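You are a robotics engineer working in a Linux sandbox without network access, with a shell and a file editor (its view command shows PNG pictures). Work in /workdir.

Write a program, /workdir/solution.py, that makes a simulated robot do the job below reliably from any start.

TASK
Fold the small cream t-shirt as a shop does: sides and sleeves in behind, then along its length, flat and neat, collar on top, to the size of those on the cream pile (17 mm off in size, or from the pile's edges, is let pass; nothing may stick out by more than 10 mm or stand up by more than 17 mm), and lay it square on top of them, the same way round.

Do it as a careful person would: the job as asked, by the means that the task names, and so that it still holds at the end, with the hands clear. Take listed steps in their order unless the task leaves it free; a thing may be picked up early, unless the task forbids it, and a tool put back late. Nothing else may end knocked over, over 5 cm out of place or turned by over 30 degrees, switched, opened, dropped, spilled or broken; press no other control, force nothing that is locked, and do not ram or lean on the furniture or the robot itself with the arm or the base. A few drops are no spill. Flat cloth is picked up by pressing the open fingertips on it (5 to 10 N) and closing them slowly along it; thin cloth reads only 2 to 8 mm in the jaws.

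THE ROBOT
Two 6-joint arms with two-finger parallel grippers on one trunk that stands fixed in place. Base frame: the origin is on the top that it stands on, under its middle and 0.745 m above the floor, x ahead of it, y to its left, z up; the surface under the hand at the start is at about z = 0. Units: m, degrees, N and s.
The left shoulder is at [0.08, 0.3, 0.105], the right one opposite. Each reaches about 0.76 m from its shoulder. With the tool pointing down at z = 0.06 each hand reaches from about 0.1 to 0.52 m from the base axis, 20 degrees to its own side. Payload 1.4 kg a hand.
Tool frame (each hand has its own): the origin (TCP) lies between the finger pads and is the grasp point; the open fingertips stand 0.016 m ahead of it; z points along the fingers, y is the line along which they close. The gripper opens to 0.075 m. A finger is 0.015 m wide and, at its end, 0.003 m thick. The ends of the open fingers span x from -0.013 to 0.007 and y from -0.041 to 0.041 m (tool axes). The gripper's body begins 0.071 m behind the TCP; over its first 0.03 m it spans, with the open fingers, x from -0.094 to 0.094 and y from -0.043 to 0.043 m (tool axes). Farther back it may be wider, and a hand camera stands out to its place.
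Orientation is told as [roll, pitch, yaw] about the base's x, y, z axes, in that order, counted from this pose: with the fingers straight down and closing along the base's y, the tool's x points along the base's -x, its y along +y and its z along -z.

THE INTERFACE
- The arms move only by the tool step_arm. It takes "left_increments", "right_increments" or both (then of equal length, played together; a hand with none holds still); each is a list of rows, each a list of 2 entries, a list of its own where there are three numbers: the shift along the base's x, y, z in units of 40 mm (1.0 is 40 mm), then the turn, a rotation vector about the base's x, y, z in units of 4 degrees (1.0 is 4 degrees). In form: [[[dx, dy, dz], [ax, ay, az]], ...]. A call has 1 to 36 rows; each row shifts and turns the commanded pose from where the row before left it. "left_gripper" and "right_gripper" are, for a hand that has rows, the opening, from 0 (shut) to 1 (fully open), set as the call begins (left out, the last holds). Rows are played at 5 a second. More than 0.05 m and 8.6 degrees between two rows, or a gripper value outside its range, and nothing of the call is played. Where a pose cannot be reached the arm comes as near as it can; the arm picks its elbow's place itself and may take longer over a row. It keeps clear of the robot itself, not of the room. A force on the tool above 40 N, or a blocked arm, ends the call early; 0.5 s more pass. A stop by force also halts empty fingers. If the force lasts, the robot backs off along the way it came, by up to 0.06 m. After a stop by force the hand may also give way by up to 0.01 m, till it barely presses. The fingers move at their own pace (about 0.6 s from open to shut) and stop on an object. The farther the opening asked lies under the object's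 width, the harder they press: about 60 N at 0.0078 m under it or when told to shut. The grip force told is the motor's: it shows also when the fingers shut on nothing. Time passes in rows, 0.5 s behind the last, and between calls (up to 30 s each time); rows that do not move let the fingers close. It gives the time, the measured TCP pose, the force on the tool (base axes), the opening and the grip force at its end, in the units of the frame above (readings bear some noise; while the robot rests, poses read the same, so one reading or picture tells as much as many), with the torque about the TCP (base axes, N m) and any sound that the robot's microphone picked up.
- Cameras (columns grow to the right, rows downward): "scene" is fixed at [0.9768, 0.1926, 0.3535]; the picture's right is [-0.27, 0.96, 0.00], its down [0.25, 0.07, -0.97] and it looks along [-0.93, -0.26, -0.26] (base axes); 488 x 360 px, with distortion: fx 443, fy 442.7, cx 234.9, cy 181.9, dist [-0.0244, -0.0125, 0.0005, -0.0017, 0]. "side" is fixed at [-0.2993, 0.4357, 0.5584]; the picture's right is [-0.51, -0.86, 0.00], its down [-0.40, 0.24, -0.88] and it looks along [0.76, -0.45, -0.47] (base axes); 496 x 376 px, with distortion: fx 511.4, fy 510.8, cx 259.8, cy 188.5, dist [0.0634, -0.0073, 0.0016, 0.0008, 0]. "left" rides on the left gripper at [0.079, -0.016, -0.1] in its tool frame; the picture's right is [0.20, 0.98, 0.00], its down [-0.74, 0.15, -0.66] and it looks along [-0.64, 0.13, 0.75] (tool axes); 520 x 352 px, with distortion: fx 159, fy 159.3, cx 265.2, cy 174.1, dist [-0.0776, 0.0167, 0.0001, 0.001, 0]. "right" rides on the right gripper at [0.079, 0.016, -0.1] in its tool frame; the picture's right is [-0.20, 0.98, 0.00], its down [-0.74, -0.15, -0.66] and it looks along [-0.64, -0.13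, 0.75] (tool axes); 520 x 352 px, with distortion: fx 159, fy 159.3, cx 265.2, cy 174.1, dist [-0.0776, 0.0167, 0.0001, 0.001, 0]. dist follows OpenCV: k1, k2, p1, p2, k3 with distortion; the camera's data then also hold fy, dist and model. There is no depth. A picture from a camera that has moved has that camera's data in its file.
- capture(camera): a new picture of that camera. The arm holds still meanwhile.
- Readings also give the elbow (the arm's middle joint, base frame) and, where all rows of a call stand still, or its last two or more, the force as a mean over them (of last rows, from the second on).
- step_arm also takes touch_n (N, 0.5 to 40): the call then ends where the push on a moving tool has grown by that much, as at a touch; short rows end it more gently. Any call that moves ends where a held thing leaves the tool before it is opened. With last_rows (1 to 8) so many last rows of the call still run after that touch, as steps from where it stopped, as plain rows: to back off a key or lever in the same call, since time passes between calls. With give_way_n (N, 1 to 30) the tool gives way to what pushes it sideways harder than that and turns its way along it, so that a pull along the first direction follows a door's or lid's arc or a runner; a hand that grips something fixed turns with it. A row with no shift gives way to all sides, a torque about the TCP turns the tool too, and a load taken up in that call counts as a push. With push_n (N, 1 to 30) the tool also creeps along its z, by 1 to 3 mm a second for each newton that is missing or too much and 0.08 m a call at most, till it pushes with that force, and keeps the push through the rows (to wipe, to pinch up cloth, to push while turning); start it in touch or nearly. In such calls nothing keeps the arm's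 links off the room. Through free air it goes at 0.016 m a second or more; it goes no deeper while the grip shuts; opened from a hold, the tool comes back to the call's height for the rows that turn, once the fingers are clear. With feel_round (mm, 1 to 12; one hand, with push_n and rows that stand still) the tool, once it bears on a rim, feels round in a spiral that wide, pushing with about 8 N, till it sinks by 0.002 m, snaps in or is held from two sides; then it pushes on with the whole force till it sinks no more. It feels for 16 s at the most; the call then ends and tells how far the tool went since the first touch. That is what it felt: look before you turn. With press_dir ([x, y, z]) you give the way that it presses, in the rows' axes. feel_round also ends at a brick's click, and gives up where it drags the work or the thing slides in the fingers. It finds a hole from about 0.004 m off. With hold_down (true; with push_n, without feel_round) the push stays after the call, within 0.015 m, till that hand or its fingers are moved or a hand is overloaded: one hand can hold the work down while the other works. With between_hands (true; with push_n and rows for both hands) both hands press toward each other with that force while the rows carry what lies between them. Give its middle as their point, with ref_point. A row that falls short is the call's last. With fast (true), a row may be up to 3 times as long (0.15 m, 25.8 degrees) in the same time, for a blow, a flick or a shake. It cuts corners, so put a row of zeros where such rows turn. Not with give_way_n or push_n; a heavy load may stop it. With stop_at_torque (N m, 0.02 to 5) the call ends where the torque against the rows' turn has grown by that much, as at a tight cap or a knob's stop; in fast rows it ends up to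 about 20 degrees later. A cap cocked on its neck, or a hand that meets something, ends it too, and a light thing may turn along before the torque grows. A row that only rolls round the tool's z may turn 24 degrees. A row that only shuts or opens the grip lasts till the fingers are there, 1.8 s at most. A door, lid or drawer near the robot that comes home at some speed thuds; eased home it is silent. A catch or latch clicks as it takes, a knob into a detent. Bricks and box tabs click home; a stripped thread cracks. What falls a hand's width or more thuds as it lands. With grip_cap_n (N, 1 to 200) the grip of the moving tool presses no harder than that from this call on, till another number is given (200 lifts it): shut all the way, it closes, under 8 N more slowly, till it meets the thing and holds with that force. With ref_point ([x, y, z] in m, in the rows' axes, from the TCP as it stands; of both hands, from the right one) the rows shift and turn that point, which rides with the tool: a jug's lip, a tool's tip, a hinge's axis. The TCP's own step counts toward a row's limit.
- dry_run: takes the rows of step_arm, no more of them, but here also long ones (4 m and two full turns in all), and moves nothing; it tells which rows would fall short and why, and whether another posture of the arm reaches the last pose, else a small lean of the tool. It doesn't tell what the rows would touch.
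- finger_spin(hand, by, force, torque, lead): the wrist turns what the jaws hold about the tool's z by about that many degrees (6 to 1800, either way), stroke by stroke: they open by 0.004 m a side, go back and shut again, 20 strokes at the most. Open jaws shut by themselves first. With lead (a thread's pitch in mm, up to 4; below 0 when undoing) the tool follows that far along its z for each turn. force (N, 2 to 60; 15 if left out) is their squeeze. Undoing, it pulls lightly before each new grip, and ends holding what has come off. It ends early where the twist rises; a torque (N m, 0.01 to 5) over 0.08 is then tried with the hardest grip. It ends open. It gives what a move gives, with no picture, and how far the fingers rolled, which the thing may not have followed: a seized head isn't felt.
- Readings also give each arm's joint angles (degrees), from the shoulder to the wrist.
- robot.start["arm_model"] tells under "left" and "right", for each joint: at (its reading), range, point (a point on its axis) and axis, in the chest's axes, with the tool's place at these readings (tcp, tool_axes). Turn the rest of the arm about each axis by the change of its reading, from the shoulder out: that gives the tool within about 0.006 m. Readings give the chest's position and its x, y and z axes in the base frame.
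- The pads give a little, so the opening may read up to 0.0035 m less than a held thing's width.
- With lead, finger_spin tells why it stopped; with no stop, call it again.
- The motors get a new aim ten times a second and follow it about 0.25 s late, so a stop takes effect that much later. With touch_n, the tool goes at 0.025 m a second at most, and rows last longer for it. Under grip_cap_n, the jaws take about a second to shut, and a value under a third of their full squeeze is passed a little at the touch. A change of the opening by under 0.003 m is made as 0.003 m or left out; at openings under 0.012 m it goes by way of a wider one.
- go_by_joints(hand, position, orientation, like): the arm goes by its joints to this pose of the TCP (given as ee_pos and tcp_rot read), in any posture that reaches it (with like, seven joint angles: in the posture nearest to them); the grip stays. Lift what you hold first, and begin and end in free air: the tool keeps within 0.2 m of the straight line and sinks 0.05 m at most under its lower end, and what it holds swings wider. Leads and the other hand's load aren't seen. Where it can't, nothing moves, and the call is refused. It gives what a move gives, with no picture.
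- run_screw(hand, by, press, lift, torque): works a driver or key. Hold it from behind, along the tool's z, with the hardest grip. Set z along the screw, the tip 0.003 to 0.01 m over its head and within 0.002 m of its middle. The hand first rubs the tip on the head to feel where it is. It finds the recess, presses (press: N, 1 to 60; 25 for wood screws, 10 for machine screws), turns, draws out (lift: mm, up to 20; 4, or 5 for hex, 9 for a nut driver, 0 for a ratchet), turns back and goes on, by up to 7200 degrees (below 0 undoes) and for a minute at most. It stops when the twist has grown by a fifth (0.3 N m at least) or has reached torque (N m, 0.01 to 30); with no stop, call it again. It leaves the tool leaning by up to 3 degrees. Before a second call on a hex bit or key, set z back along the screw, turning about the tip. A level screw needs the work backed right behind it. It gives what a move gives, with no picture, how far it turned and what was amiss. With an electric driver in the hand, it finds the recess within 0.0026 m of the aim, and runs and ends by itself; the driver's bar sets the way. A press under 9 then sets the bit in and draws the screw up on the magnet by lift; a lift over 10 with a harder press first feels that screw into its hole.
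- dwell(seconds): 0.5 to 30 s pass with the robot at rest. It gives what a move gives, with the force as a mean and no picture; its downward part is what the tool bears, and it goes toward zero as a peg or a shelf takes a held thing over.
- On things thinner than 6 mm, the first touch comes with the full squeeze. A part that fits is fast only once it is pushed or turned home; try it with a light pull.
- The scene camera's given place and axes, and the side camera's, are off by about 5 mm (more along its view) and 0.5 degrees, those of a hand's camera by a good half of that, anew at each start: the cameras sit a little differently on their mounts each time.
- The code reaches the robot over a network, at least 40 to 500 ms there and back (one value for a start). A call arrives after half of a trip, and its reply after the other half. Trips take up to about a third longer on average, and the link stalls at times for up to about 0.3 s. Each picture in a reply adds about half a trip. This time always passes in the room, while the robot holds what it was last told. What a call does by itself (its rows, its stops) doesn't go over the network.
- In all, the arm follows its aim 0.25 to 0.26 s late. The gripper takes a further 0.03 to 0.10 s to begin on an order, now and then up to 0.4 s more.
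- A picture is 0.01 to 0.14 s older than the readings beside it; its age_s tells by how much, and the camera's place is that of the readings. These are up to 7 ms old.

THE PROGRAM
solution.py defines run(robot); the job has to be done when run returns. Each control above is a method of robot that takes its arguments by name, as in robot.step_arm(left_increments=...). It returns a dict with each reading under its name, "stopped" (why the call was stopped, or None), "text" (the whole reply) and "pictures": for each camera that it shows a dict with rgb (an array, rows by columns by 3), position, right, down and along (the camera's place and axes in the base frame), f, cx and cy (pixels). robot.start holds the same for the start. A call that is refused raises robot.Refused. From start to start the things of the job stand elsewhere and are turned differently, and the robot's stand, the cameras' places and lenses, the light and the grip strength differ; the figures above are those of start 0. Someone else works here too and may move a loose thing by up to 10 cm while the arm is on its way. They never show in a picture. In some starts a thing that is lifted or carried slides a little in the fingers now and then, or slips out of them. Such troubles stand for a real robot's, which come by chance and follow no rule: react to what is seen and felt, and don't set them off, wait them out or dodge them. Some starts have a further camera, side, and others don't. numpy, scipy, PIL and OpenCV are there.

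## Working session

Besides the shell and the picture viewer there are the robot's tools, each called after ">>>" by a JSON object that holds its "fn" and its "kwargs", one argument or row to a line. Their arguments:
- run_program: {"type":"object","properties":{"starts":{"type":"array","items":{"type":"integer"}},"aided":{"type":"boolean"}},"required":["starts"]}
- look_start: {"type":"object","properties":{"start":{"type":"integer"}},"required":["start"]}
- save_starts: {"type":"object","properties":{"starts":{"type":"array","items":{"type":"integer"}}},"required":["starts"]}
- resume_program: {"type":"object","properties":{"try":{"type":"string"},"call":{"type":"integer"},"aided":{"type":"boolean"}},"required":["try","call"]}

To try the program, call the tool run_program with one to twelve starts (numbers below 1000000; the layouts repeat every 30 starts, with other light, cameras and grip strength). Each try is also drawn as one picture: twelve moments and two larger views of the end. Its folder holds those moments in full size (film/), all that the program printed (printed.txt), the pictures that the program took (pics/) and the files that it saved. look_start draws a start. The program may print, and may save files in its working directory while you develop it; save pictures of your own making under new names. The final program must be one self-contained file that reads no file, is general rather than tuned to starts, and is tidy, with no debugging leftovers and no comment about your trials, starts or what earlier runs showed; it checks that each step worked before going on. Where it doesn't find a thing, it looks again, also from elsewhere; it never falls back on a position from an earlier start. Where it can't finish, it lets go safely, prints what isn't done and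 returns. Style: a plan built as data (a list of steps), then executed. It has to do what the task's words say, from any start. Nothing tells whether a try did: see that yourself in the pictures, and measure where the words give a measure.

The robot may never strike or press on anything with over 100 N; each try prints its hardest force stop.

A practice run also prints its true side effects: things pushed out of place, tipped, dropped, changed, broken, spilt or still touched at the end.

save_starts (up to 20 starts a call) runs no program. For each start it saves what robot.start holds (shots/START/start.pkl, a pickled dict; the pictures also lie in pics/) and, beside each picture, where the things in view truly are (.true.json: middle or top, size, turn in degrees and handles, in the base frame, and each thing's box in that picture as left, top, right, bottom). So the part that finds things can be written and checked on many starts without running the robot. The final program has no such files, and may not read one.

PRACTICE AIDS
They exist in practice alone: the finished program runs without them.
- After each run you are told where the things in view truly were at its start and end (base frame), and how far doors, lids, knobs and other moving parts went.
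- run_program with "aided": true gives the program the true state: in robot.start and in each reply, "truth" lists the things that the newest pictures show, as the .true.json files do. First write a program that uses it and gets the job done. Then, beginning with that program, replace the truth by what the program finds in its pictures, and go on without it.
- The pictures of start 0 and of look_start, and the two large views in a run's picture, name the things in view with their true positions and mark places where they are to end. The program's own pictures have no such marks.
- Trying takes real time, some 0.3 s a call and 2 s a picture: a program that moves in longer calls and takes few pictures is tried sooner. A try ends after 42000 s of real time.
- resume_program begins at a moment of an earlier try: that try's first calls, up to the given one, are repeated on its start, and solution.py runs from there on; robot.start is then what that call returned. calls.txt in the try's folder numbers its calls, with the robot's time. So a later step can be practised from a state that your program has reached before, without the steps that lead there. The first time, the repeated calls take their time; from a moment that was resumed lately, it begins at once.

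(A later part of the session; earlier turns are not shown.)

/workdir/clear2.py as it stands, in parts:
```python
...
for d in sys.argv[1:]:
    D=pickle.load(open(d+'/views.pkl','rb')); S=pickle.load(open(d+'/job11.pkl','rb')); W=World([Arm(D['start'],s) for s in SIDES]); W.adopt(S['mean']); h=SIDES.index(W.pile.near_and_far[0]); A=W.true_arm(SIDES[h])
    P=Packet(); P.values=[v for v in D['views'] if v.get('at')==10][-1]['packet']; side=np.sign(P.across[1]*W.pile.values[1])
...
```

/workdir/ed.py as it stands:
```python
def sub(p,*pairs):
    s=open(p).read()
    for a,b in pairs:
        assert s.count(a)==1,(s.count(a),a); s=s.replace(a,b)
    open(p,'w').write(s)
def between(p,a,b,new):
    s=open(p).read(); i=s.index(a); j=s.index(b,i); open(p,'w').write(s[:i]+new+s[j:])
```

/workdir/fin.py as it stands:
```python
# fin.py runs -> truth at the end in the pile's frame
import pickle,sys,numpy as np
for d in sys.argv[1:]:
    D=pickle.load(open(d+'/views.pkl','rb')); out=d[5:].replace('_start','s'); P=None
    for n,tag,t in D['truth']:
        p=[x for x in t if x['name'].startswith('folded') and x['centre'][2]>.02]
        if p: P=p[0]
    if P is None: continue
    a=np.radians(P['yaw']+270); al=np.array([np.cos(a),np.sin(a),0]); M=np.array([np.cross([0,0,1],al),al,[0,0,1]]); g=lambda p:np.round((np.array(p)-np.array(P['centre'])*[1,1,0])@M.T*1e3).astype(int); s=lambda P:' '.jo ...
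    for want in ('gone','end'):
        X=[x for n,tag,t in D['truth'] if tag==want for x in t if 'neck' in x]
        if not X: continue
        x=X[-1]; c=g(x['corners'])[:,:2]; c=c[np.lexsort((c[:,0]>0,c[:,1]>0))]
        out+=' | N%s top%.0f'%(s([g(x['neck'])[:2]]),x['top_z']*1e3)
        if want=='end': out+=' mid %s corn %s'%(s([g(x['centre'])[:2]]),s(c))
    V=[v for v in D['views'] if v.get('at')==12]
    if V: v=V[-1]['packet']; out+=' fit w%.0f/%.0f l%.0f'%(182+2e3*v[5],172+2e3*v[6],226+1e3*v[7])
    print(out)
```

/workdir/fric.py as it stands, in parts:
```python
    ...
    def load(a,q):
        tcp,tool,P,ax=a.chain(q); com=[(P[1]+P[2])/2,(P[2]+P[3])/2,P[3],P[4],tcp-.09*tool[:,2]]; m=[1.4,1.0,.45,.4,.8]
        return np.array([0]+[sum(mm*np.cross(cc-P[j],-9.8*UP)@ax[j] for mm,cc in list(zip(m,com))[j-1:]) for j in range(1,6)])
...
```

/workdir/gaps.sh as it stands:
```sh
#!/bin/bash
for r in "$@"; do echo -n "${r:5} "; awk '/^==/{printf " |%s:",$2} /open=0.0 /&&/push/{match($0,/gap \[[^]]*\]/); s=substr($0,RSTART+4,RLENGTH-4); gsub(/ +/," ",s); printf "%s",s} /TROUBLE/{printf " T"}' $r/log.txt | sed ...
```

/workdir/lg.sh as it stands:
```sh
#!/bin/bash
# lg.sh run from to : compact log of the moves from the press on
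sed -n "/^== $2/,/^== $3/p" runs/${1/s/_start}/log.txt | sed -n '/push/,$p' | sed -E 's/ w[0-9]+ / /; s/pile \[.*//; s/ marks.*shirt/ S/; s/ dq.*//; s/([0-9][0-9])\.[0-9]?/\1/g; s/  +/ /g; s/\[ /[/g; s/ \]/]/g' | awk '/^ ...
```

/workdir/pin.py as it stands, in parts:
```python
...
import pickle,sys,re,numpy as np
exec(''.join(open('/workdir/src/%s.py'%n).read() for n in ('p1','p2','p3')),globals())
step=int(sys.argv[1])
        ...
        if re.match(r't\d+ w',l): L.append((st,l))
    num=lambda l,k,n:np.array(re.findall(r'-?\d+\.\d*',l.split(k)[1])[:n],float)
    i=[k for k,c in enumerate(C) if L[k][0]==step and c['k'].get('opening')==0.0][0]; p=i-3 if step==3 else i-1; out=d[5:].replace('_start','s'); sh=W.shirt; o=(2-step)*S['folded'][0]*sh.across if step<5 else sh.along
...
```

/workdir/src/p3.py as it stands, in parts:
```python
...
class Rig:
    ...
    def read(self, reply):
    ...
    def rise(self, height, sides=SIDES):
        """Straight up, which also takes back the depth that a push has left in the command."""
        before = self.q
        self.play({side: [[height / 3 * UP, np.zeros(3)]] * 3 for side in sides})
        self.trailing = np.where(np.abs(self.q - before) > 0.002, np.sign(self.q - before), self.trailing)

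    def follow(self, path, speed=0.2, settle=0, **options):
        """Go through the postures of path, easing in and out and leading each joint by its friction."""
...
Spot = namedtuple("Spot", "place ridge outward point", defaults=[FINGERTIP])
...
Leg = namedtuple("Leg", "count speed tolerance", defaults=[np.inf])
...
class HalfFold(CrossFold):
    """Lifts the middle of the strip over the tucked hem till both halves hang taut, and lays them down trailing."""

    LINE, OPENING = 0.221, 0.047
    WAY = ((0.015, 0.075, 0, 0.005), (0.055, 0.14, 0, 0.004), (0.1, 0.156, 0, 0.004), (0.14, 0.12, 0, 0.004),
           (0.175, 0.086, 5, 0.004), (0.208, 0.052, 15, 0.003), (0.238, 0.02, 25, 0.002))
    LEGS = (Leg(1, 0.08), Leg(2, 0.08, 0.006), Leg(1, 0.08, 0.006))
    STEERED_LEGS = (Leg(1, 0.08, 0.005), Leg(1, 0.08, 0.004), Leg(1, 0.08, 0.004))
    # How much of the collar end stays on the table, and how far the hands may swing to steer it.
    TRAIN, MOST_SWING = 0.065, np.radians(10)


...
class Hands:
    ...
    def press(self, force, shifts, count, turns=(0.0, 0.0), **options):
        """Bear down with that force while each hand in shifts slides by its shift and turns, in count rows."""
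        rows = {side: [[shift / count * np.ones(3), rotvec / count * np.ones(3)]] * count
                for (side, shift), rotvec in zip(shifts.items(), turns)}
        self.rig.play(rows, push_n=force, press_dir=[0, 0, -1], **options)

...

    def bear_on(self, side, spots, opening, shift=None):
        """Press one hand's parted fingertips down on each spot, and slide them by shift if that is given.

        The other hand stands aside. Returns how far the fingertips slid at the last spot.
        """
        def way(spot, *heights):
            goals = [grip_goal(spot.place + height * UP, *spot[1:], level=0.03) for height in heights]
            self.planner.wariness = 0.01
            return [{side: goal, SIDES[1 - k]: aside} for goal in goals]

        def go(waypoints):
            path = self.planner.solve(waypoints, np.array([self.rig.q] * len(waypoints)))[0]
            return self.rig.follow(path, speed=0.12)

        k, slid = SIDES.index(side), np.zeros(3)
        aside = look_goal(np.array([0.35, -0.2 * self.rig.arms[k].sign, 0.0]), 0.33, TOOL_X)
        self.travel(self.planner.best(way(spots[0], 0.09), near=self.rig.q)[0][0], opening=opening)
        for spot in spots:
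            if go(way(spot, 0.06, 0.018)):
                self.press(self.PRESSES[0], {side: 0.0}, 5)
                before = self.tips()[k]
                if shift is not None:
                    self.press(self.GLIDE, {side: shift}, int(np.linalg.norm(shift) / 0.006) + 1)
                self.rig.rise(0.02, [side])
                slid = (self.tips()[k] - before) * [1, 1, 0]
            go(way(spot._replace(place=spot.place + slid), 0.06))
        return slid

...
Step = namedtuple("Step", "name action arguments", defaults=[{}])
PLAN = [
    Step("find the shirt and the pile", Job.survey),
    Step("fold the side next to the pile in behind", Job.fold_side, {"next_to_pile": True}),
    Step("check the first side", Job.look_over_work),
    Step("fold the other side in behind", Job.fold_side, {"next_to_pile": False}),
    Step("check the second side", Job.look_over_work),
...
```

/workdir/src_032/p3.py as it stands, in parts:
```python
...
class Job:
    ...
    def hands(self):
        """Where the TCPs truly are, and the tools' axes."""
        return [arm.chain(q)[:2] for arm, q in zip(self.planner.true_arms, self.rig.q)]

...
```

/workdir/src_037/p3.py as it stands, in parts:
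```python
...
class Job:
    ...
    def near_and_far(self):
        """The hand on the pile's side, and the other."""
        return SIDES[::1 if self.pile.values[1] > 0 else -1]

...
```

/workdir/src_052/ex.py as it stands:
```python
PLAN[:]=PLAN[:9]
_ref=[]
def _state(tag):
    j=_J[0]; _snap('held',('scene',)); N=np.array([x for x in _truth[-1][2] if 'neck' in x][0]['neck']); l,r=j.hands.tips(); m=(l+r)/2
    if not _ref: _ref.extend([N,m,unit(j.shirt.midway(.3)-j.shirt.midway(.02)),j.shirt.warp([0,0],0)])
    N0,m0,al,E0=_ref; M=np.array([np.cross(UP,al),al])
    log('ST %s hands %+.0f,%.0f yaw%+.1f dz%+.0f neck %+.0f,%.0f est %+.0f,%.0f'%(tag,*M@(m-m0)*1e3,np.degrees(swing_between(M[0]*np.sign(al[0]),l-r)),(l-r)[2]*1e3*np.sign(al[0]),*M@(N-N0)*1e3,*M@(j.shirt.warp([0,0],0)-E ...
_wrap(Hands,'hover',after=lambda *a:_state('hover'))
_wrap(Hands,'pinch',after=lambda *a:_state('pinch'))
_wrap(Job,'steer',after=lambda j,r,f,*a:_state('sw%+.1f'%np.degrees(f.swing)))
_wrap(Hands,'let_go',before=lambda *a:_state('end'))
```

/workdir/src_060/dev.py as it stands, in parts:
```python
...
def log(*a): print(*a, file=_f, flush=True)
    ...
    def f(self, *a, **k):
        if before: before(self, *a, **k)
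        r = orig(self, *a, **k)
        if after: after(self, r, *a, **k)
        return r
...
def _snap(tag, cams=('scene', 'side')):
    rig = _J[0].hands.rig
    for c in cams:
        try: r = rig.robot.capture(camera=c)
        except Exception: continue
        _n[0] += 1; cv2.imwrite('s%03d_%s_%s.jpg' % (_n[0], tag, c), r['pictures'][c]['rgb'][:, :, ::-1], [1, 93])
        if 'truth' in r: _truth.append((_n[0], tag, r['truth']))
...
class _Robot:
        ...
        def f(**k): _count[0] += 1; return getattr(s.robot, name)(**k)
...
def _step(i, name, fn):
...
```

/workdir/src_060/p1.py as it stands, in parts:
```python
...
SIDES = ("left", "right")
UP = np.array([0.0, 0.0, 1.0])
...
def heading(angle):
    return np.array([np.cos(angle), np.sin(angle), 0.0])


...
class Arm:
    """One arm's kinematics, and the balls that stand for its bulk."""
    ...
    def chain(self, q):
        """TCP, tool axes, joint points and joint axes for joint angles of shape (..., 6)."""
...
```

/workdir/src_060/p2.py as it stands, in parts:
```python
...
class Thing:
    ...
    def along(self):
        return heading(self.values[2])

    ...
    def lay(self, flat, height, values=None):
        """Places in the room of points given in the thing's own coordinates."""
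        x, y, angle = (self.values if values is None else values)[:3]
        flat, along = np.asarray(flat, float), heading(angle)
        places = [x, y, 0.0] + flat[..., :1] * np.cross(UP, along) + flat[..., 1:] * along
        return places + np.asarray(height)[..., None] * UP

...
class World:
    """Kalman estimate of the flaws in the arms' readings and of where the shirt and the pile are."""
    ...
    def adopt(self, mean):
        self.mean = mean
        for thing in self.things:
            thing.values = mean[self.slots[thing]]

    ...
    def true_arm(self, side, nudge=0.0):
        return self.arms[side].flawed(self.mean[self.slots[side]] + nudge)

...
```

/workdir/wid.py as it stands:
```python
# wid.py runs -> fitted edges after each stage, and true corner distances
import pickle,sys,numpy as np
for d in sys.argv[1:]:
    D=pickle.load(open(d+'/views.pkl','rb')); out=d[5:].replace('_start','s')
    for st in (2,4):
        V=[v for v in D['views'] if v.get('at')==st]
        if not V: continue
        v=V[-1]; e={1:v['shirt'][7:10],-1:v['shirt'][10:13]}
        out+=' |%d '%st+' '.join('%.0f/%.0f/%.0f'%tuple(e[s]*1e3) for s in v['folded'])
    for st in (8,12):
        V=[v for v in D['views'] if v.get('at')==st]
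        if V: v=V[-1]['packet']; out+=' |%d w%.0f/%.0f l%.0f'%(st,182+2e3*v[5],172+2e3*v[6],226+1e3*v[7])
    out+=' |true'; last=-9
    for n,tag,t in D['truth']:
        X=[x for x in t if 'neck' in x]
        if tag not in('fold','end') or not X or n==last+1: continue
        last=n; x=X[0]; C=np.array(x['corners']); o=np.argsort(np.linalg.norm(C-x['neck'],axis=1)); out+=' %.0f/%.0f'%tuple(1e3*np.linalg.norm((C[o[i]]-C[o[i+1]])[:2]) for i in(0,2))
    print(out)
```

```bash
cd /workdir && ls runs/054_start83 | grep -v jpg; ls runs/054_start83/.. | tail -3; ls; grep -A10 'class HalfFold' src_052/p3.py; for r in 053s90 054s83 054s120 061s157; do echo $r; ./lg.sh $r 7 8 120 | grep -v fit | sed -n '4,14p'; done
```

```text
calls.txt
film
film.png
job10.pkl
job11.pkl
job3.pkl
job5.pkl
job7.pkl
job9.pkl
log.txt
pics
printed.txt
solution.py
views.pkl
061_start172
061_start178
061_start179
a1.py
a2.py
a3.py
a4.py
a5.py
a6.py
build.sh
c1.py
c2.pkl
c2.py
c3.py
c4.py
c5.py
c6.py
c7.py
clear.py
clear2.py
close.py
colfit.py
colfit2.py
crop.py
drift.py
e1.py
e2.py
e3.py
e4.py
ed.py
exp.sh
fin.py
fit4.pkl
fric.py
gaps.sh
gauge.py
hang.py
hang2.py
hang3.py
hem.py
hem2.py
ink.py
lay.py
lg.sh
lib0.py
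lib1.py
lib2.py
m2.py
mean.npy
mont.py
pics
pilefit.py
pilemv.py
pin.py
prof.py
rays.py
reach.py
res.py
roll.py
runs
sheet.py
shots
sides.py
sim.py
solution.py
src
src_012
src_014
src_021
src_022
src_026
src_032
src_033
src_037
src_040
src_052
src_060
stage.py
start0
steer.py
steps.py
strain.py
strip.sh
summ.py
t1.py
t10.py
t11.py
t12.py
t13.py
t14.py
t15.py
t16.py
t17.py
t18.py
t19.py
t2.py
t20.py
t3.pkl
t3.py
t4.py
t5.py
t6.py
t7.py
t8.py
t9.py
tab.py
tilt.py
top.py
touch.py
v
wall.py
wid.py
class HalfFold(CrossFold):
    """Draws the middle of the strip on over the tucked hem, so that the fold rolls up to the fingers."""

    LINE, OPENING = 0.218, 0.047
    WAY = ((0.02, 0.055, 0, 0.005), (0.07, 0.1, 0, 0.004), (0.115, 0.11, 0, 0.004),
           (0.162, 0.1, 0, 0.004), (0.205, 0.06, 10, 0.003), (0.235, 0.02, 25, 0.002))
    LEGS = (Leg(1, 0.08), Leg(2, 0.08, 0.006))
    STEERED_LEGS = (Leg(1, 0.08, 0.005), Leg(1, 0.08, 0.004), Leg(1, 0.08, 0.004))
    # How much of the collar end stays on the table, and how far the hands may swing to steer it.
    TRAIN, MOST_SWING = 0.065, np.radians(10)

053s90
t184 n3 tips [419 62 13] [433 -39 2.9] gap [6.6 8.1] Fz -0.6 3.1 
t186 n6 tips [437 67 61] [450 -45 56] gap [6.6 5.3] Fz -0.6 0.3  miss [-3.3 0.4 0.9] [-1.4 -3.5 1.3]
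t188 n9 tips [533 74 116] [540 -36 100] gap [6.4 5.3] Fz -1.5 -1.5  miss [-2.7 0.7 2.2] [-4. -0.6 -10]
t190 n3 tips [535 74 111] [545 -36 103] gap [6.4 5.3] Fz 0.7 1.2  miss [-0.6 0.4 -3.1] [0.2 -1.1 -7.5]
t192 n6 tips [580 76 109] [596 -31 107] gap [6.3 5.2] Fz -0.4 -1.4  miss [1.9 0.3 4.8] [0.7 0.2 7.4]
t194 n3 tips [578 77 104] [596 -31 106] gap [6.3 5.2] Fz 0.6 -0.3  miss [0.1 1.1 -0.9] [0.2 0.1 6.2]
t197 n6 tips [626 76 68] [635 -29 56] gap [6.2 5.2] Fz -0.1 0.1  miss [2.2 -3. 4.7] [-0.6 0.4 -4.6]
t198 n3 tips [620 79 52] [633 -30 39] gap [6.3 5.2] Fz 0.5 0.2  miss [-3.6 0.3 -11] [-2.1 -1. -21]
t201 n5 tips [655 81 33] [665 -23 39] gap [6.2 5.1] Fz 0.0 0.0  miss [2.7 -0.5 8.4] [-1.2 3.4 19]
t202 n4 tips [654 81 27] [669 -28 24] gap [6.2 5.1] Fz 0.4 0.9  miss [2.3 -0.7 3.3] [3. -1.2 3.9]
t208 n3 open=0.028 tips [654 81 27] [671 -28 22] gap [28 28] Fz 1.3 1.0 
054s83
t170 n5 push=7.0 open=0.047 tips [374 35 8.2] [363 -64 14] gap [5.1 46] Fz 8.7 7.7 
t172 n5 push=10 tips [374 35 8.2] [363 -63 14] gap [5.1 46] Fz 8.9 11 
t175 n6 push=10 open=0.0 tips [374 35 8.2] [361 -62 13] gap [5.1 5.1] Fz 8.5 11 
t177 n3 tips [374 35 8.2] [361 -62 13] gap [5.1 5.1] Fz 8.4 9.8 
t178 n3 tips [374 35 12] [356 -66 14] gap [5.1 5.1] Fz -0.1 2.4 
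t180 n6 tips [358 40 54] [325 -70 44] gap [5.1 5.1] Fz -1.8 0.3  miss [0.6 -2.2 -2.1] [-8.8 -4.5 -12]
t183 n10 tips [263 63 113] [239 -48 109] gap [5.1 5.1] Fz 0.6 1.0  miss [-1.6 2.5 1.3] [-0.8 -1.5 -1.8]
t186 n6 tips [216 70 104] [199 -39 101] gap [5.1 5.1] Fz 1.1 0.4  miss [2.9 -0.5 2.1] [-0.3 -0.5 0.5]
t189 n6 tips [172 78 63] [162 -31 59] gap [5.1 5.1] Fz 0.3 0.0  miss [-0.4 0.3 0.6] [-0.4 -0.2 -1.8]
t192 n6 tips [145 85 23] [138 -24 24] gap [5.1 5.1] Fz -0.2 2.2  miss [1.2 1.7 0.2] [1.8 2. 2.6]
t194 n3 open=0.028 tips [141 85 22] [136 -24 23] gap [28 28] Fz 0.2 1.2 
054s120
t191 n3 tips [430 72 9.] [444 -28 14] gap [4. 7.5] Fz 2.5 2.0 
t193 n6 tips [436 85 43] [456 -34 43] gap [3.9 7.5] Fz -0.9 -0.5  miss [-13 7.6 -17] [-8.8 -6.3 -17]
t196 n11 tips [541 92 115] [556 -16 116] gap [3.8 7.3] Fz -2.2 -1.5  miss [-1.3 1.3 0.5] [-0.7 -1. 0.9]
t199 n6 tips [588 96 107] [602 -8.2 103] gap [3.8 7.3] Fz -0.5 0.2  miss [0. -1.2 1.1] [-1.6 0.1 -1.]
t202 n6 tips [631 103 73] [639 -4.3 58] gap [3.8 4.4] Fz 0.3 1.4  miss [3.3 0.3 7.6] [-3. -1.7 -5.1]
t204 n3 tips [628 103 67] [644 -1.6 69] gap [3.8 4.4] Fz 0.3 -0.1  miss [-0.2 0.1 1.1] [1.7 1. 5.3]
t207 n6 tips [653 107 23] [672 4. 31] gap [3.8 4.4] Fz 0.2 0.5  miss [-1.6 0.2 -1.6] [1.1 2.7 6.7]
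t209 n3 tips [654 106 20] [676 4.7 25] gap [3.8 4.3] Fz 0.9 2.8  miss [-0.1 -0.4 -4.8] [5.1 3.4 1.1]
t210 n3 open=0.028 tips [658 106 23] [680 4.4 29] gap [27 28] Fz 1.0 2.8 
t212 n6 tips [645 129 72] [665 -21 68] gap [27 28] Fz -1.1 -0.3  miss [-4.2 -0.2 -19] [-4.3 -2.1 -26]
== 8 check its size call 121
061s157
t172 n3 tips [369 29 10] [367 -70 9.5] gap [7.8 7.4] Fz 1.7 1.3 
t175 n7 tips [345 37 65] [347 -74 78] gap [7.6 7.3] Fz -0.9 -1.6  miss [-8.1 5. -15] [-5.5 -1.5 -1.1]
t178 n11 tips [266 35 159] [269 -75 163] gap [7.3 7.3] Fz 1.1 1.0  miss [-1.2 3.2 -0.3] [0.6 -2.3 2.4]
t180 n6 tips [227 34 124] [226 -73 125] gap [7.3 7.3] Fz -0.1 1.4  miss [-0.4 2. 0.1] [-2.6 -0.4 -0.3]
t183 n6 tips [187 32 89] [202 -74 91] gap [7.2 7.3] Fz -0.4 0.0  miss [0.2 0. -0.4] [2.2 -2.3 -0.1]
t186 n6 tips [154 34 54] [165 -72 57] gap [7.2 7.3] Fz 0.8 1.5  miss [-0.3 1.9 -0.8] [-0.6 -0.5 -0.1]
t189 n6 tips [133 33 24] [129 -71 26] gap [7.2 7.3] Fz 0.0 0.8  miss [1.4 0.3 0.5] [0.8 0.7 0.7]
t196 n3 open=0.028 tips [132 32 24] [129 -71 26] gap [28 28] Fz 0.4 1.3 
t198 n7 tips [114 45 100] [123 -90 99] gap [28 28] Fz -1.1 -1.5  miss [0.2 -4. 1.1] [0.1 1.7 -1.2]
== 8 check its size call 116
```

```bash
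cd /workdir && export OMP_NUM_THREADS=1 OPENBLAS_NUM_THREADS=1; for r in 053_start90 054_start83 055_start90 056_start90 057_start76 058_start119; do echo $r; grep -A6 'class HalfFold' runs/$r/solution.py | grep -v '"""' | grep -v '^$' | sed -n 2,4p; grep -A3 'class HemTuck' runs/$r/solution.py | tail -1; tail -3 runs/$r/solution.py | grep -v pickle | grep -v except | cut -c1-250; done; cat src/ex.py; python wid.py runs/055* runs/056* runs/057* runs/058*; cat hem2.py; cat tab.py; python tab.py v/t.jpg 4 330 8 061s157 061s161 061s172 061s150 053s87 053s53 054s83 054s65
```

```text
053_start90
    LINE, OPENING = 0.218, 0.047
    WAY = ((0.02, 0.055, 0, 0.005), (0.07, 0.1, 0, 0.004), (0.115, 0.11, 0, 0.004),
           (0.162, 0.1, 0, 0.004), (0.205, 0.06, 10, 0.003), (0.235, 0.02, 25, 0.002))
    LINE, OPENING = 0.34, 0.052
VARY = {}
054_start83
    LINE, OPENING = 0.223, 0.047
    WAY = ((0.02, 0.055, 0, 0.005), (0.07, 0.1, 0, 0.004), (0.115, 0.11, 0, 0.004),
           (0.162, 0.1, 0, 0.004), (0.202, 0.06, 10, 0.003), (0.23, 0.02, 25, 0.002))
    LINE, OPENING = 0.325, 0.052
VARY = {}
055_start90
    LINE, OPENING = 0.221, 0.047
    WAY = ((0.02, 0.055, 0, 0.005), (0.07, 0.1, 0, 0.004), (0.115, 0.11, 0, 0.004),
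           (0.162, 0.1, 0, 0.004), (0.202, 0.06, 10, 0.003), (0.23, 0.02, 25, 0.002))
    LINE, OPENING = 0.34, 0.052
_wrap(Hands,'let_go',before=lambda *a:_state('end'),after=lambda *a:_state('free'))
RESUME=("053_start%d"%START,7,7)
HalfFold.WAY=((0.015, 0.055, 0, 0.005), (0.055, 0.088, 0, 0.004), (0.1, 0.09, 0, 0.004),(0.15, 0.065, 10, 0.004), (0.195, 0.042, 20, 0.003), (0.235, 0.02, 25, 0.002))
056_start90
    LINE, OPENING = 0.221, 0.047
    WAY = ((0.02, 0.055, 0, 0.005), (0.07, 0.1, 0, 0.004), (0.115, 0.11, 0, 0.004),
           (0.162, 0.1, 0, 0.004), (0.202, 0.06, 10, 0.003), (0.23, 0.02, 25, 0.002))
    LINE, OPENING = 0.34, 0.052
RESUME=("053_start%d"%START,7,7)
HalfFold.WAY=((0.015, 0.07, 0, 0.005), (0.055, 0.13, 0, 0.004), (0.1, 0.145, 0, 0.004),(0.14, 0.115, 0, 0.004), (0.175, 0.085, 5, 0.004), (0.208, 0.052, 15, 0.003), (0.238, 0.02, 25, 0.002))
HalfFold.LEGS=(Leg(1,.08),Leg(2,.08,.006),Leg(1,.08,.006))
057_start76
    LINE, OPENING = 0.221, 0.047
    WAY = ((0.02, 0.055, 0, 0.005), (0.07, 0.1, 0, 0.004), (0.115, 0.11, 0, 0.004),
           (0.162, 0.1, 0, 0.004), (0.202, 0.06, 10, 0.003), (0.23, 0.02, 25, 0.002))
    LINE, OPENING = 0.34, 0.052
RESUME=("053_start%d"%START,7,7)
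HalfFold.WAY=((0.015, 0.07, 0, 0.005), (0.055, 0.13, 0, 0.004), (0.1, 0.145, 0, 0.004),(0.14, 0.115, 0, 0.004), (0.175, 0.085, 5, 0.004), (0.208, 0.052, 15, 0.003), (0.238, 0.02, 25, 0.002))
HalfFold.LEGS=(Leg(1,.08),Leg(2,.08,.006),Leg(1,.08,.006))
058_start119
    LINE, OPENING = 0.221, 0.047
    WAY = ((0.015, 0.075, 0, 0.005), (0.055, 0.14, 0, 0.004), (0.1, 0.156, 0, 0.004), (0.14, 0.12, 0, 0.004),
           (0.175, 0.086, 5, 0.004), (0.208, 0.052, 15, 0.003), (0.238, 0.02, 25, 0.002))
    LINE, OPENING = 0.34, 0.052
VARY = {}

RESUME=("054_start%d"%START,3,3)
PLAN[:]=PLAN[:9]
_ref=[]
def _state(tag):
    j=_J[0]; _snap('held'); x=[x for t in _truth[-2:] for x in t[2] if 'neck' in x][-1]; N=np.array(x['neck']); m=j.hands.tips().mean(0)
    if not _ref: _ref.extend([N,m,unit(j.shirt.midway(.3)-j.shirt.midway(.02))])
    N0,m0,al=_ref; f=lambda p:((np.array(p)-N0)@al-.22)*1e3; F=np.sort(f(x['corners']))[2:].mean(); H=f(x['own_corners'][:2])
    print('%s %.0f,%.0f N%.0f H%.0f,%.0f F%.0f'%(tag,(m-m0)@al*1e3,m[2]*1e3,f(N),*H,F),'sum%.0f top%.0f'%(2*F-f(N)-H.mean(),x['top_z']*1e3) if tag=='free' else '',end='| ')
_wrap(Hands,'hover',after=lambda *a:_state('hover'))
_wrap(Job,'steer',after=lambda j,r,f,*a:_state('sw%+.0f'%np.degrees(f.swing)))
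_wrap(Hands,'let_go',before=lambda *a:_state('end'),after=lambda *a:_state('free'))
055s90 |8 w187/165 l227 |true 176/157
056s90 |8 w194/161 l230 |true 182/157
057s76 |8 w193/174 l227 |true 205/152
058s119 |4 93/85/-4 94/77/-4 |8 w198/165 l241 |12 w207/172 l210 |true 177/160 178/158 191/156 189/156 183/162
# hem2.py runs -> along the strip, from the neck's place before the tuck: neck, hem corners, fold after the tuck and after the half fold
import pickle,sys,numpy as np
for d in sys.argv[1:]:
    D=pickle.load(open(d+'/views.pkl','rb')); T=[(n,x) for n,tag,t in D['truth'] for x in t if 'neck' in x and tag=='fold']; F=[t[1] for t,p in zip(T,[(-9,)]+T) if t[0]!=p[0]+1]
    if len(F)<4: continue
    N=np.array(F[1]['neck']); al=np.mean(F[1]['own_corners'][:2],0)-N; al/=np.linalg.norm(al); f=lambda p:(np.array(p)-N)@al*1e3; out=d[5:].replace('_start','s')+' x%.0f'%(N[0]*1e3)
    for x in F[1:4]: out+=' | N%.0f H%.0f,%.0f F%.0f'%(f(x['neck']),*f(x['own_corners'][:2]),np.sort(f(x['corners']))[2:].mean())
    print(out,'top%.0f y%.0f'%(x['top_z']*1e3,x['centre'][1]*1e3))
# tab.py out cols size step run ... -> the work on the table at a check step, from above, both hands' views halved together
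import sys; from top import *
np.set_printoptions(precision=0,suppress=True,linewidth=200)
out,cols,size,step=sys.argv[1],int(sys.argv[2]),int(sys.argv[3]),int(sys.argv[4]); ims=[]
for run in sys.argv[5:]:
    D=load(run); V=[d for d in D['views'] if d.get('at')==step][-2:]; P=Packet() if step>=8 else Shirt(); P.values=V[-1]['packet' if step>=8 else 'shirt']; h=.15 if step>=8 else .25; c=0 if step>=8 else .21
    g=np.stack(np.meshgrid(np.linspace(h,-h,size),np.linspace(c-h,c+h,size)),-1); im=np.zeros((size,size,3),np.uint8)
    for d in V:
        v=mk(d); px=v.project(P.lay(g,.014 if step>=8 else .007)).astype(np.float32); a=cv2.remap(d['pic']['rgb'][:,:,::-1].copy(),px[...,0],px[...,1],cv2.INTER_CUBIC); m=g[...,0]*P.own(v.place)[0]>0
        im[m]=np.clip(a*(240/np.percentile(a,98)),0,255).astype(np.uint8)[m]
    f=lambda p:tuple(np.round((np.array(p)*[-1,1]+h)/(2*h)*size).astype(int).tolist()); L=.1145 if step>=8 else .22
    cv2.rectangle(im,f((-.0945,-L)),f((.0945,L)),(0,200,0),1); cv2.putText(im,run,(4,16),0,.5,(255,255,0),1); ims.append(im)
    S=[d for d in D['views'] if d.get('at')==4]; S=S[-1]['shirt']*1e3 if S else np.zeros(14)
    if step>=8: print(run,'strip',S[10:13],S[7:10],'packet w %.0f %.0f len %.0f'%(182+2e3*P.values[5],172+2e3*P.values[6],226+1e3*P.values[7]),P.values[8:]*1e3)
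while len(ims)%cols: ims.append(0*ims[0])
cv2.imwrite(out,np.vstack([np.hstack(ims[i:i+cols]) for i in range(0,len(ims),cols)]),[1,88])
061s157 strip [85. 75. -2.] [96. 79.  0.] packet w 208 167 len 229 [ 0.  1. -1.]
061s161 strip [92. 78. -5.] [100.  73.  -1.] packet w 208 156 len 227 [-1.  3.  0.]
061s172 strip [87. 86. -2.] [100.  76.  -2.] packet w 213 172 len 229 [-1.  0. -7.]
061s150 strip [102.  91.  -6.] [90. 76. -7.] packet w 210 164 len 238 [1. 2. 4.]
053s87 strip [87. 82.  1.] [95. 79.  0.] packet w 193 165 len 231 [-1.  1.  1.]
053s53 strip [88. 75.  1.] [97. 82.  1.] packet w 199 169 len 232 [-1.  2. -2.]
054s83 strip [90. 82. -3.] [96. 76. -1.] packet w 189 167 len 237 [-2. -3. -1.]
054s65 strip [94. 85. -1.] [94. 79. -3.] packet w 185 170 len 242 [-2. -1. -3.]
```

View /workdir/v/t.jpg

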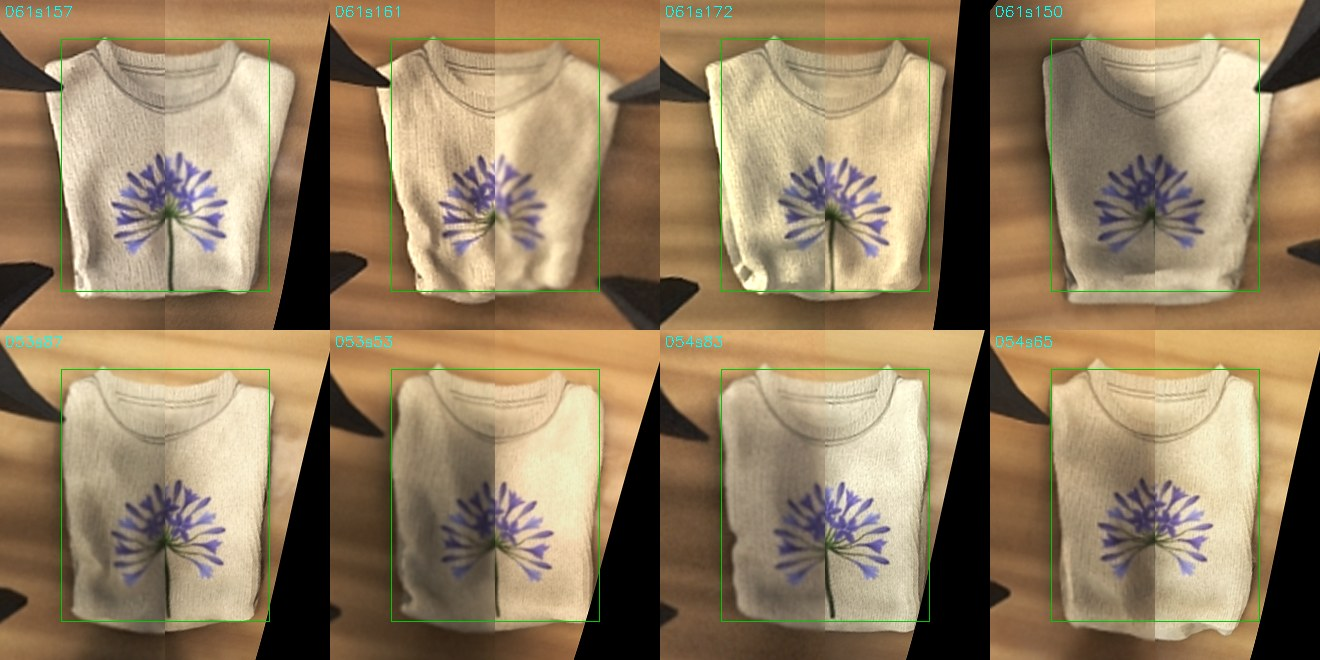

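```bash
cd /workdir && export OMP_NUM_THREADS=1 OPENBLAS_NUM_THREADS=1; cat > hang4.py <<'EOF'
# hang4.py runs -> grip place on the packet; neck and fold relative to the hands at each held snapshot
import pickle,sys,re,numpy as np
exec(''.join(open('/workdir/src/%s.py'%n).read() for n in ('p1','p2','p3')),globals())
for d in sys.argv[1:]:
    D=pickle.load(open(d+'/views.pkl','rb'))
    try: S=pickle.load(open(d+'/job11.pkl','rb'))
    except: continue
    W=World([Arm(D['start'],s) for s in SIDES]); W.adopt(S['mean']); A=[W.true_arm(s) for s in SIDES]; C=D['calls']; L=[]; st=0; P=W.pile
    for l in open(d+'/log.txt'):
        if l.startswith('=='): st=int(l.split()[1])
        if re.match(r't\d+ w',l): L.append((st,l))
    num=lambda l,k,n:np.array(re.findall(r'-?\d+\.\d*',l.split(k)[1])[:n],float)
    I=[k for k,c in enumerate(C) if L[k][0]==10 and 'path' in c and num(L[k][1],'gap',2).max()<15]
    T=[]; last=-9; go=False; tab=None
    for n,tag,t in D['truth']:
        X=[x for x in t if 'neck' in x]; go|=tag=='grip'
        if tag=='fold' and X: tab=X[0]
        if not go or tag!='held': continue
        T.append(X[0] if X else None)
    k=len(T)//len(I); T=[([x for x in T[i*k:i*k+k] if x]+[None])[0] for i in range(len(I))]
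    out=d[5:].replace('_start','s').ljust(8)+('near' if P.along[0]>0 else 'far ')
    if tab:
        tips=num(L[I[0]-2][1],'tips',6).reshape(2,3)/1e3; out+=' grip%.0f'%(np.linalg.norm((tips.mean(0)-tab['neck'])[:2])*1e3)
    out+=' gap%.0f,%.0f'%tuple(num(L[I[2]][1],'gap',2))
    Z=[]
    for i,x in zip(I,T):
        if x is None: continue
        m=num(L[i][1],'tips',6).reshape(2,3).mean(0)/1e3; Cn=np.array(x['corners']); F=Cn[np.argsort(Cn@P.along)[2:]].mean(0); f=lambda p:'%.0f,%.0f'%((np.array(p)-m)@P.along*1e3,(p[2]-m[2])*1e3)
        R=[A[h].chain(C[i]['q1'][h])[1] for h in (0,1)]
        Z.append(' |N%s F%s'%(f(x['neck']),f(F))+(' y%s z%s'%(','.join('%.0f'%(57*r[:,1]@P.along*np.sign(r[2,1])) for r in R),','.join('%.0f'%(57*r[:,2]@P.along) for r in R)) if i==I[2] else ''))
    print(out+''.join([Z[1],Z[2],Z[-1]]))
EOF
python hang4.py runs/053_* runs/054_* runs/061_* | sort -k2,2 -s
```

```text
053s34  far  grip104 gap7,9 |N-91,-30 F80,-33 |N-95,-9 F76,-46 y9,10 z-11,-13 |N-99,-15 F98,8
053s35  far  grip95 gap8,5 |N-89,-16 F80,-51 |N-90,-3 F77,-57 y5,11 z-17,-14 |N-90,-20 F94,-14
053s51  far  grip97 gap10,5 |N-85,-25 F67,-66 |N-88,-9 F62,-74 y10,9 z-12,-10 |N-93,-17 F105,-6
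053s53  far  grip111 gap6,5 |N-101,-23 F65,-41 |N-104,-8 F66,-47 y5,10 z-13,5 |N-101,-22 F84,-4
053s63  far  grip106 gap9,7 |N-102,-21 F75,-42 |N-104,-5 F71,-52 y7,12 z-11,2 |N-102,-29 F90,-19
053s76  far  grip97 gap8,4 |N-82,-32 F74,-75 |N-85,-15 F78,-80 y10,10 z-13,-21 |N-89,-18 F102,-7
053s87  far  grip100 gap8,6 |N-83,-30 F71,-50 |N-85,-14 F66,-58 y9,10 z-11,-16 |N-90,-18 F102,1
053s96  far  grip106 gap8,7 |N-86,-37 F74,-48 |N-89,-20 F68,-59 y8,8 z-14,-20 |N-100,-20 F98,-5
054s65  far  grip104 gap4,7 |N-83,-44 F68,-26 |N-88,-31 F63,-30 y4,9 z-18,-19 |N-99,-23 F88,-9
054s81  far  grip96 gap5,7 |N-89,-22 F81,-58 |N-93,-5 F74,-69 y8,9 z-11,-7 |N-96,-21 F106,-9
054s83  far  grip105 gap9,8 |N-98,-16 F66,-60 |N-100,-3 F62,-66 y6,10 z-12,-3 |N-102,-18 F102,0
053s32  near grip102 gap9,9 |N-74,-50 F86,-14 |N-73,-50 F83,-25 y6,7 z28,6 |N-106,-21 F76,-8
053s75  near grip96 gap8,9 |N-73,-38 F87,-12 |N-74,-43 F81,-24 y6,4 z28,15 |N-97,-23 F87,2
053s89  near grip109 gap9,10 |N-76,-65 F83,-15 |N-78,-64 F77,-30 y7,7 z34,6 |N-77,-26 F84,-7
053s90  near grip107 gap7,9 |N-79,-53 F84,-21 |N-75,-61 F78,-26 y7,6 z32,15 |N-92,-25 F84,-7
054s62  near grip94 gap8,9 |N-78,-34 F75,-54 |N-78,-34 F72,-58 y6,9 z29,6 |N-95,-23 F98,-6
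054s106 far  grip103 gap9,10 |N-83,-35 F78,-48 |N-85,-19 F74,-53 y10,9 z-12,-18 |N-92,-19 F104,4
061s156 far  grip109 gap7,6 |N-84,-39 F82,-34 |N-85,-25 F75,-46 y9,8 z-13,-24 |N-106,-24 F82,-6
061s157 far  grip103 gap6,6 |N-94,-25 F89,-40 |N-96,-10 F83,-53 y8,8 z-15,-6 |N-103,-21 F82,-9
061s161 far  grip99 gap6,7 |N-91,-13 F90,-38 |N-89,7 F83,-52 y10,12 z-9,-3 |N-92,-19 F86,-8
061s164 far  grip112 gap6,8 |N-99,-36 F82,-45 |N-103,-16 F77,-54 y10,8 z-12,-20 |N-110,-21 F77,-13
061s172 far  grip98 gap6,7 |N-90,-10 F90,-43 |N-92,-1 F82,-46 y7,9 z-15,-2 |N-98,-19 F79,-11
061s178 far  grip96 gap7,8 |N-86,-25 F80,-51 |N-88,-7 F74,-56 y11,13 z-3,-16 |N-91,-23 F91,-13
054s105 near grip91 gap5,7 |N-65,-52 F68,-35 |N-69,-54 F64,-61 y7,7 z28,15 |N-90,-22 F102,-5
054s120 near grip88 gap9,9 |N-51,-55 F93,-48 |N-50,-57 F85,-55 y7,10 z29,13 |N-50,-23 F105,-13
061s150 near grip93 gap8,8 |N-65,-42 F88,-46 |N-55,-50 F87,-41 y5,5 z29,13 |N-89,-24 F96,-16
061s152 near grip95 gap8,6 |N-67,-39 F69,-68 |N-67,-40 F69,-66 y5,5 z29,7 |N-96,-26 F90,-17
061s162 near grip103 gap8,8 |N-84,-50 F74,-49 |N-84,-54 F65,-60 y6,2 z26,12 |N-107,-22 F83,-6
061s165 near grip96 gap8,7 |N-59,-47 F92,-52 |N-60,-50 F87,-55 y7,4 z27,16 |N-90,-26 F95,-14
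061s170 near grip95 gap8,8 |N-77,-41 F82,-37 |N-72,-45 F76,-43 y5,10 z30,6 |N-96,-27 F79,-16
061s179 near grip91 gap8,7 |N-62,-45 F91,-43 |N-63,-42 F86,-52 y6,7 z33,5 |N-88,-24 F93,-15
```

```bash
cd /workdir && cat > /tmp/e.py <<'EOF'
from ed import *
p='src/p3.py'
sub(p,
('''    """Lifts the middle of the strip over the tucked hem till both halves hang taut, and lays them down trailing."""

    LINE, OPENING = 0.221, 0.047
    WAY = ((0.015, 0.075, 0, 0.005), (0.055, 0.14, 0, 0.004), (0.1, 0.156, 0, 0.004), (0.14, 0.12, 0, 0.004),
           (0.175, 0.086, 5, 0.004), (0.208, 0.052, 15, 0.003), (0.238, 0.02, 25, 0.002))
    LEGS = (Leg(1, 0.08), Leg(2, 0.08, 0.006), Leg(1, 0.08, 0.006))
''','''    """Draws the middle of the strip on over the tucked hem, so low that the sleeves stay in at the shoulders."""

    LINE, OPENING = 0.223, 0.047
    WAY = ((0.02, 0.058, 0, 0.005), (0.07, 0.105, 0, 0.004), (0.118, 0.116, 0, 0.004),
           (0.165, 0.1, 0, 0.004), (0.205, 0.06, 10, 0.003), (0.233, 0.02, 25, 0.002))
    LEGS = (Leg(1, 0.08), Leg(2, 0.08, 0.006))
'''),
("def bear_on(self, side, spots, opening, shift=None):","def bear_on(self, side, spots, opening, shift=None, spread=None):"),
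("""                self.rig.rise(0.02, [side])
                slid =""","""                if spread is not None:
                    for gap in np.linspace(opening, spread, 4)[1:]:
                        self.press(self.PRESSES[0], {side: 0.0}, 2, opening=gap)
                self.rig.rise(0.02, [side])
                slid ="""),
("            return self.rig.follow(path, speed=0.12)\n","            return self.rig.follow(path, speed=0.12, opening=opening)\n"),
)
EOF
PYTHONPATH=/workdir python /tmp/e.py
cat > src/ex2.py <<'EOF'
def _st(tag):
    _snap('pat'); T=[x for t in _truth[-2:] for x in t[2]]; x=[x for x in T if 'neck' in x][-1]; P=([x for x in T if x['name'].startswith('folded') and x['centre'][2]>.02] or [x for x in _J[0].hands.rig.robot.start['truth'] if x['name'].startswith('folded') and x['centre'][2]>.02])[-1]
    a=np.radians(P['yaw']+270); al=heading(a); M=np.array([np.cross(UP,al),al]); g=lambda p:(np.array(p)-P['centre'])@M.T*1e3; c=g(x['corners']); c=c[np.lexsort((c[:,0]>0,c[:,1]>0))]
    print('%s N%.0f F%.0f,%.0f t%.0f z%.0f'%(tag,g(x['neck'])[1],c[2,1],c[3,1],x['top_z']*1e3,x['centre'][2]*1e3),end='| ')
def _pat(j,at,lengthwise=False,opening=.048,spread=None):
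    p=j.pile; d=(p.across,p.along) if lengthwise else (p.along,p.across)
    j.hands.bear_on(p.near_and_far[0],[Spot(q,*d) for q in p.lay(at,p.top)],opening,spread=spread); _st(('S' if spread else 'P')+'%.0f,%.0f'%(at[-1][0]*1e3,at[-1][1]*1e3))
def _exp(j):
    _st('start')
    for a in EXP: _pat(j,*a)
PLAN[11]=Step('x',_step(11,'x',_exp))
EOF
./exp.sh ex2.py 'RESUME=("061_start%d"%START,11,11)
EXP=[([(.045,0)],True,.045,.075),([(-.045,0)],True,.045,.075),([(-.045,.045)],True,.045,.075),([(.045,.045)],True,.045,.075)]+[([p],) for p in ((.043,.088),(-.043,.088),(-.046,.06),(.046,.06),(.046,.025),(-.046,.025),(-.046,-.01),(.046,-.01),(.046,-.045),(-.046,-.045))]'; grep '^== 11' runs/061_start1{79,70,57}/log.txt
```

```text
runs/061_start179/log.txt:== 11 press it flat call 193
runs/061_start170/log.txt:== 11 press it flat call 193
runs/061_start157/log.txt:== 11 press it flat call 177
```

>>> {"fn": "resume_program", "kwargs": {
  "try": "061_start179",
  "call": 193,
  "aided": true
}}

```text
start 179: the simulator could not run this start; take another
```

>>> {"fn": "resume_program", "kwargs": {
  "try": "061_start157",
  "call": 177,
  "aided": true
}}

```text
start 157: the program ran to its end; ended at 454 s after 117 calls; force stops 0; side effects: none; picture: runs/063_start157/film.png
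truly, at the start (base frame, m): small cream t-shirt middle [0.381, -0.123, 0.002], its own corners (two of the hem, then the upper outer ends) [[0.127, 0.006, 0.002], [0.177, -0.323, 0.002], [0.532, -0.355, 0.003], [0.456, 0.144, 0.003]], the middle of its top edge [0.582, -0.092, 0.002], 100% lying open; folded cream t-shirt middle [0.358, 0.298, 0.031], turned -99.0 degrees; folded cream t-shirt middle [0.355, 0.284, 0.01], turned -101.0 degrees; desk fan middle [0.602, -0.595, 0.215], turned -20.0 degrees; desk fan speed dial middle [0.578, -0.661, 0.062], turned to 0.0 degrees (shut 0.0, open 120.0); desk fan vanes middle [0.587, -0.635, 0.28], turned to 0.0 degrees (shut 0.0, open 180.0)
truly, at the end (base frame, m): small cream t-shirt middle [0.367, 0.295, 0.054], its own corners (two of the hem, then the upper outer ends) [[0.44, 0.305, 0.043], [0.43, 0.263, 0.049], [0.445, 0.297, 0.05], [0.448, 0.276, 0.043]], the middle of its top edge [0.475, 0.276, 0.037], 28% lying open; folded cream t-shirt middle [0.358, 0.298, 0.031], turned -99.0 degrees; folded cream t-shirt middle [0.355, 0.284, 0.01], turned -101.0 degrees
truly, parts that move: desk fan speed dial turns from 0 (shut) to 120 (open) degrees: 0 at the start, 0 to 0 on the way, 0 at the end; desk fan vanes turns from 0 (shut) to 180 (open) degrees: 0 at the start, 0 to 0 on the way, 0 at the end
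start N-102 F90,73 t98 z59| S45,0 N-103 F89,80 t98 z58| S-45,0 N-106 F90,73 t84 z56| S-45,45 N-114 F87,74 t84 z56| S45,45 N-117 F88,74 t81 z56| P43,88 N-117 F88,75 t80 z56| P-43,88 N-117 F88,75 t79 z55| P-46,60 N-117 F88,75 t79 z55| P46,60 N-117 F88,75 t78 z55| P46,25 N-117 F88,75 t78 z55| P-46,25 N-117 F89,76 t77 z55| P-46,-10 N-118 F86,76 t75 z55| P46,-10 N-119 F86,75 t75 z54| P46,-45 N-119 F86,75 t75 z54| P-46,-45 N-119 F87,75 t75 z54| Not done as asked: the shirt lies 19 mm off the pile's edges.
```

```bash
cd /workdir && export OMP_NUM_THREADS=1 OPENBLAS_NUM_THREADS=1; ls runs | tail -3; python fin.py runs/063*; python top.py v/a.jpg 2 400 061s157 063s157; cat crop.py strip.sh; ./lg.sh 063s157 11 12 130 | head -28
```

```text
061_start179
062_start179
063_start157
063s157 | N3,-119 top75 mid 2,-9 corn -112,-98 119,-96 -76,87 89,75 fit w212/168 l223
# crop.py out cols size run:tag:index ...  -> crops around the shirt (truth centre) from the fixed cameras
import sys,glob,pickle,json,cv2,numpy as np
out,cols,size=sys.argv[1],int(sys.argv[2]),int(sys.argv[3]); ims=[]
for spec in sys.argv[4:]:
    run,tag,idx=spec.split(':')[:3]; d='runs/'+run.replace('s','_start'); D=pickle.load(open(d+'/views.pkl','rb'))
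    for cam in (spec.split(':')[3:] or ('scene','side')):
        fs=sorted(glob.glob(f'{d}/s*_{tag}_{cam}.jpg'))
        if not fs: continue
        f=fs[int(idx)]; n=int(f.split('/')[-1][1:4]); im=cv2.imread(f)
        T=[x for m,_,t in D['truth'] if abs(m-n)<=1 for x in t if 'neck' in x]; c=np.array(T[0]['centre']); p=D['cams'][cam]
        l=(c-p['position'])@np.array([p['right'],p['down'],p['along']]).T; u=l[:2]/l[2]*p['f']+[p['cx'],p['cy']]; h=(float(__import__('os').environ.get('H',.17)) if tag in('held','end','gone') else .26)*p['f']/l[2]
        s=size/(2*h); im=cv2.warpAffine(im,np.array([[s,0,size/2-s*u[0]],[0,s,size/2-s*u[1]]]),(size,size),flags=cv2.INTER_CUBIC)
        im=np.clip((im/np.percentile(im,99))**.85*250,0,255).astype(np.uint8); cv2.putText(im,f'{run} {n} {tag}',(4,16),0,.5,(0,255,255),1); ims.append(im)
while len(ims)%cols: ims.append(0*ims[0])
cv2.imwrite(out,np.vstack([np.hstack(ims[i:i+cols]) for i in range(0,len(ims),cols)]),[1,88])
#!/bin/bash
# strip.sh cols specs... : crops cut down to their middle rows
c=$1; shift; python crop.py v/t.jpg $c 420 "$@"; python -c "
import cv2,numpy as np
im=cv2.imread('v/t.jpg'); cv2.imwrite('v/t.jpg',np.vstack([np.vstack([im[r:r+20],im[r+90:r+340]]) for r in range(0,len(im),420)]))"

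t295 n5 push=7.0 tips [341 249 54] [368 -251 195] gap [45 45] Fz 5.8 -1.9 
t301 n2 push=7.0 open=0.055 tips [344 249 54] [368 -251 195] gap [55 45] Fz 5.0 -1.5 
t307 n2 push=7.0 open=0.065 tips [348 248 54] [368 -251 195] gap [65 45] Fz 4.8 -1.8 
t308 n2 push=7.0 open=0.075 tips [350 248 54] [368 -251 195] gap [74 45] Fz 6.0 -1.4 
t310 n3 tips [345 249 59] [368 -251 195] gap [75 45] Fz -0.3 -2.1 
t311 n3 open=0.045 tips [350 249 102] [366 -252 193] gap [45 45] Fz -1.0 1.3  miss [0.1 0.1 -0.4] [-1.5 -0.8 -1.8]
t314 n5 open=0.045 tips [355 337 131] [370 -251 196] gap [45 45] Fz -1.2 -0.3  miss [-3.3 -0.5 -1.] [2.5 -0. 1.3]
t316 n5 open=0.045 tips [355 337 63] [367 -251 195] gap [45 45] Fz 2.1 0.4  miss [-3.6 -0.6 3.4] [-0.3 0. 0.7]
t318 n5 push=7.0 tips [358 337 58] [367 -251 195] gap [45 45] Fz 4.2 -0.9 
t319 n2 push=7.0 open=0.055 tips [360 337 57] [367 -251 195] gap [55 45] Fz 6.4 0.1 
t320 n2 push=7.0 open=0.065 tips [363 337 56] [367 -251 195] gap [64 45] Fz 7.6 0.4 
t322 n2 push=7.0 open=0.075 tips [366 337 56] [367 -251 195] gap [74 45] Fz 7.3 0.7 
t323 n3 tips [362 337 60] [367 -251 195] gap [74 45] Fz -0.4 0.8 
t324 n3 open=0.045 tips [357 337 97] [365 -251 192] gap [44 45] Fz -1.8 0.7  miss [-5. -0.6 -4.7] [-2.4 0.2 -2.6]
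t327 n4 open=0.045 tips [310 345 135] [369 -251 196] gap [44 45] Fz 1.3 -2.0  miss [-3.3 1.7 2.8] [2.2 -0. 1.4]
t329 n5 open=0.045 tips [310 342 61] [367 -250 192] gap [44 45] Fz 1.2 1.5  miss [-3.4 -1.2 0.8] [-1.1 1.2 -2.]
t331 n5 push=7.0 tips [311 343 55] [367 -250 192] gap [44 45] Fz 6.2 1.1 
t332 n2 push=7.0 open=0.055 tips [310 343 55] [367 -250 192] gap [54 45] Fz 6.6 1.0 
t334 n2 push=7.0 open=0.065 tips [309 343 54] [367 -250 192] gap [65 45] Fz 7.7 1.2 
t335 n2 push=7.0 open=0.075 tips [308 343 54] [367 -250 192] gap [74 45] Fz 9.0 1.0 
t336 n3 tips [308 343 59] [367 -250 192] gap [75 45] Fz 0.4 1.1 
t338 n3 open=0.045 tips [314 342 105] [368 -251 196] gap [45 45] Fz -1.4 -0.6  miss [3.8 -1.6 2.7] [0.4 -0.6 1.8]
t340 n5 open=0.045 tips [300 253 131] [368 -250 196] gap [45 45] Fz -2.5 1.0  miss [-1.9 -0.8 -1.5] [0.5 0.4 1.4]
t342 n4 open=0.045 tips [296 254 61] [368 -251 193] gap [44 45] Fz 0.8 0.0  miss [-5.4 0.1 1.4] [0.2 -0.6 -1.5]
t344 n5 push=7.0 tips [299 255 54] [368 -251 193] gap [44 45] Fz 5.3 1.8 
t345 n2 push=7.0 open=0.055 tips [298 256 52] [368 -251 193] gap [54 45] Fz 6.6 0.6 
t347 n2 push=7.0 open=0.065 tips [297 256 52] [368 -251 193] gap [64 45] Fz 7.4 1.0 
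```

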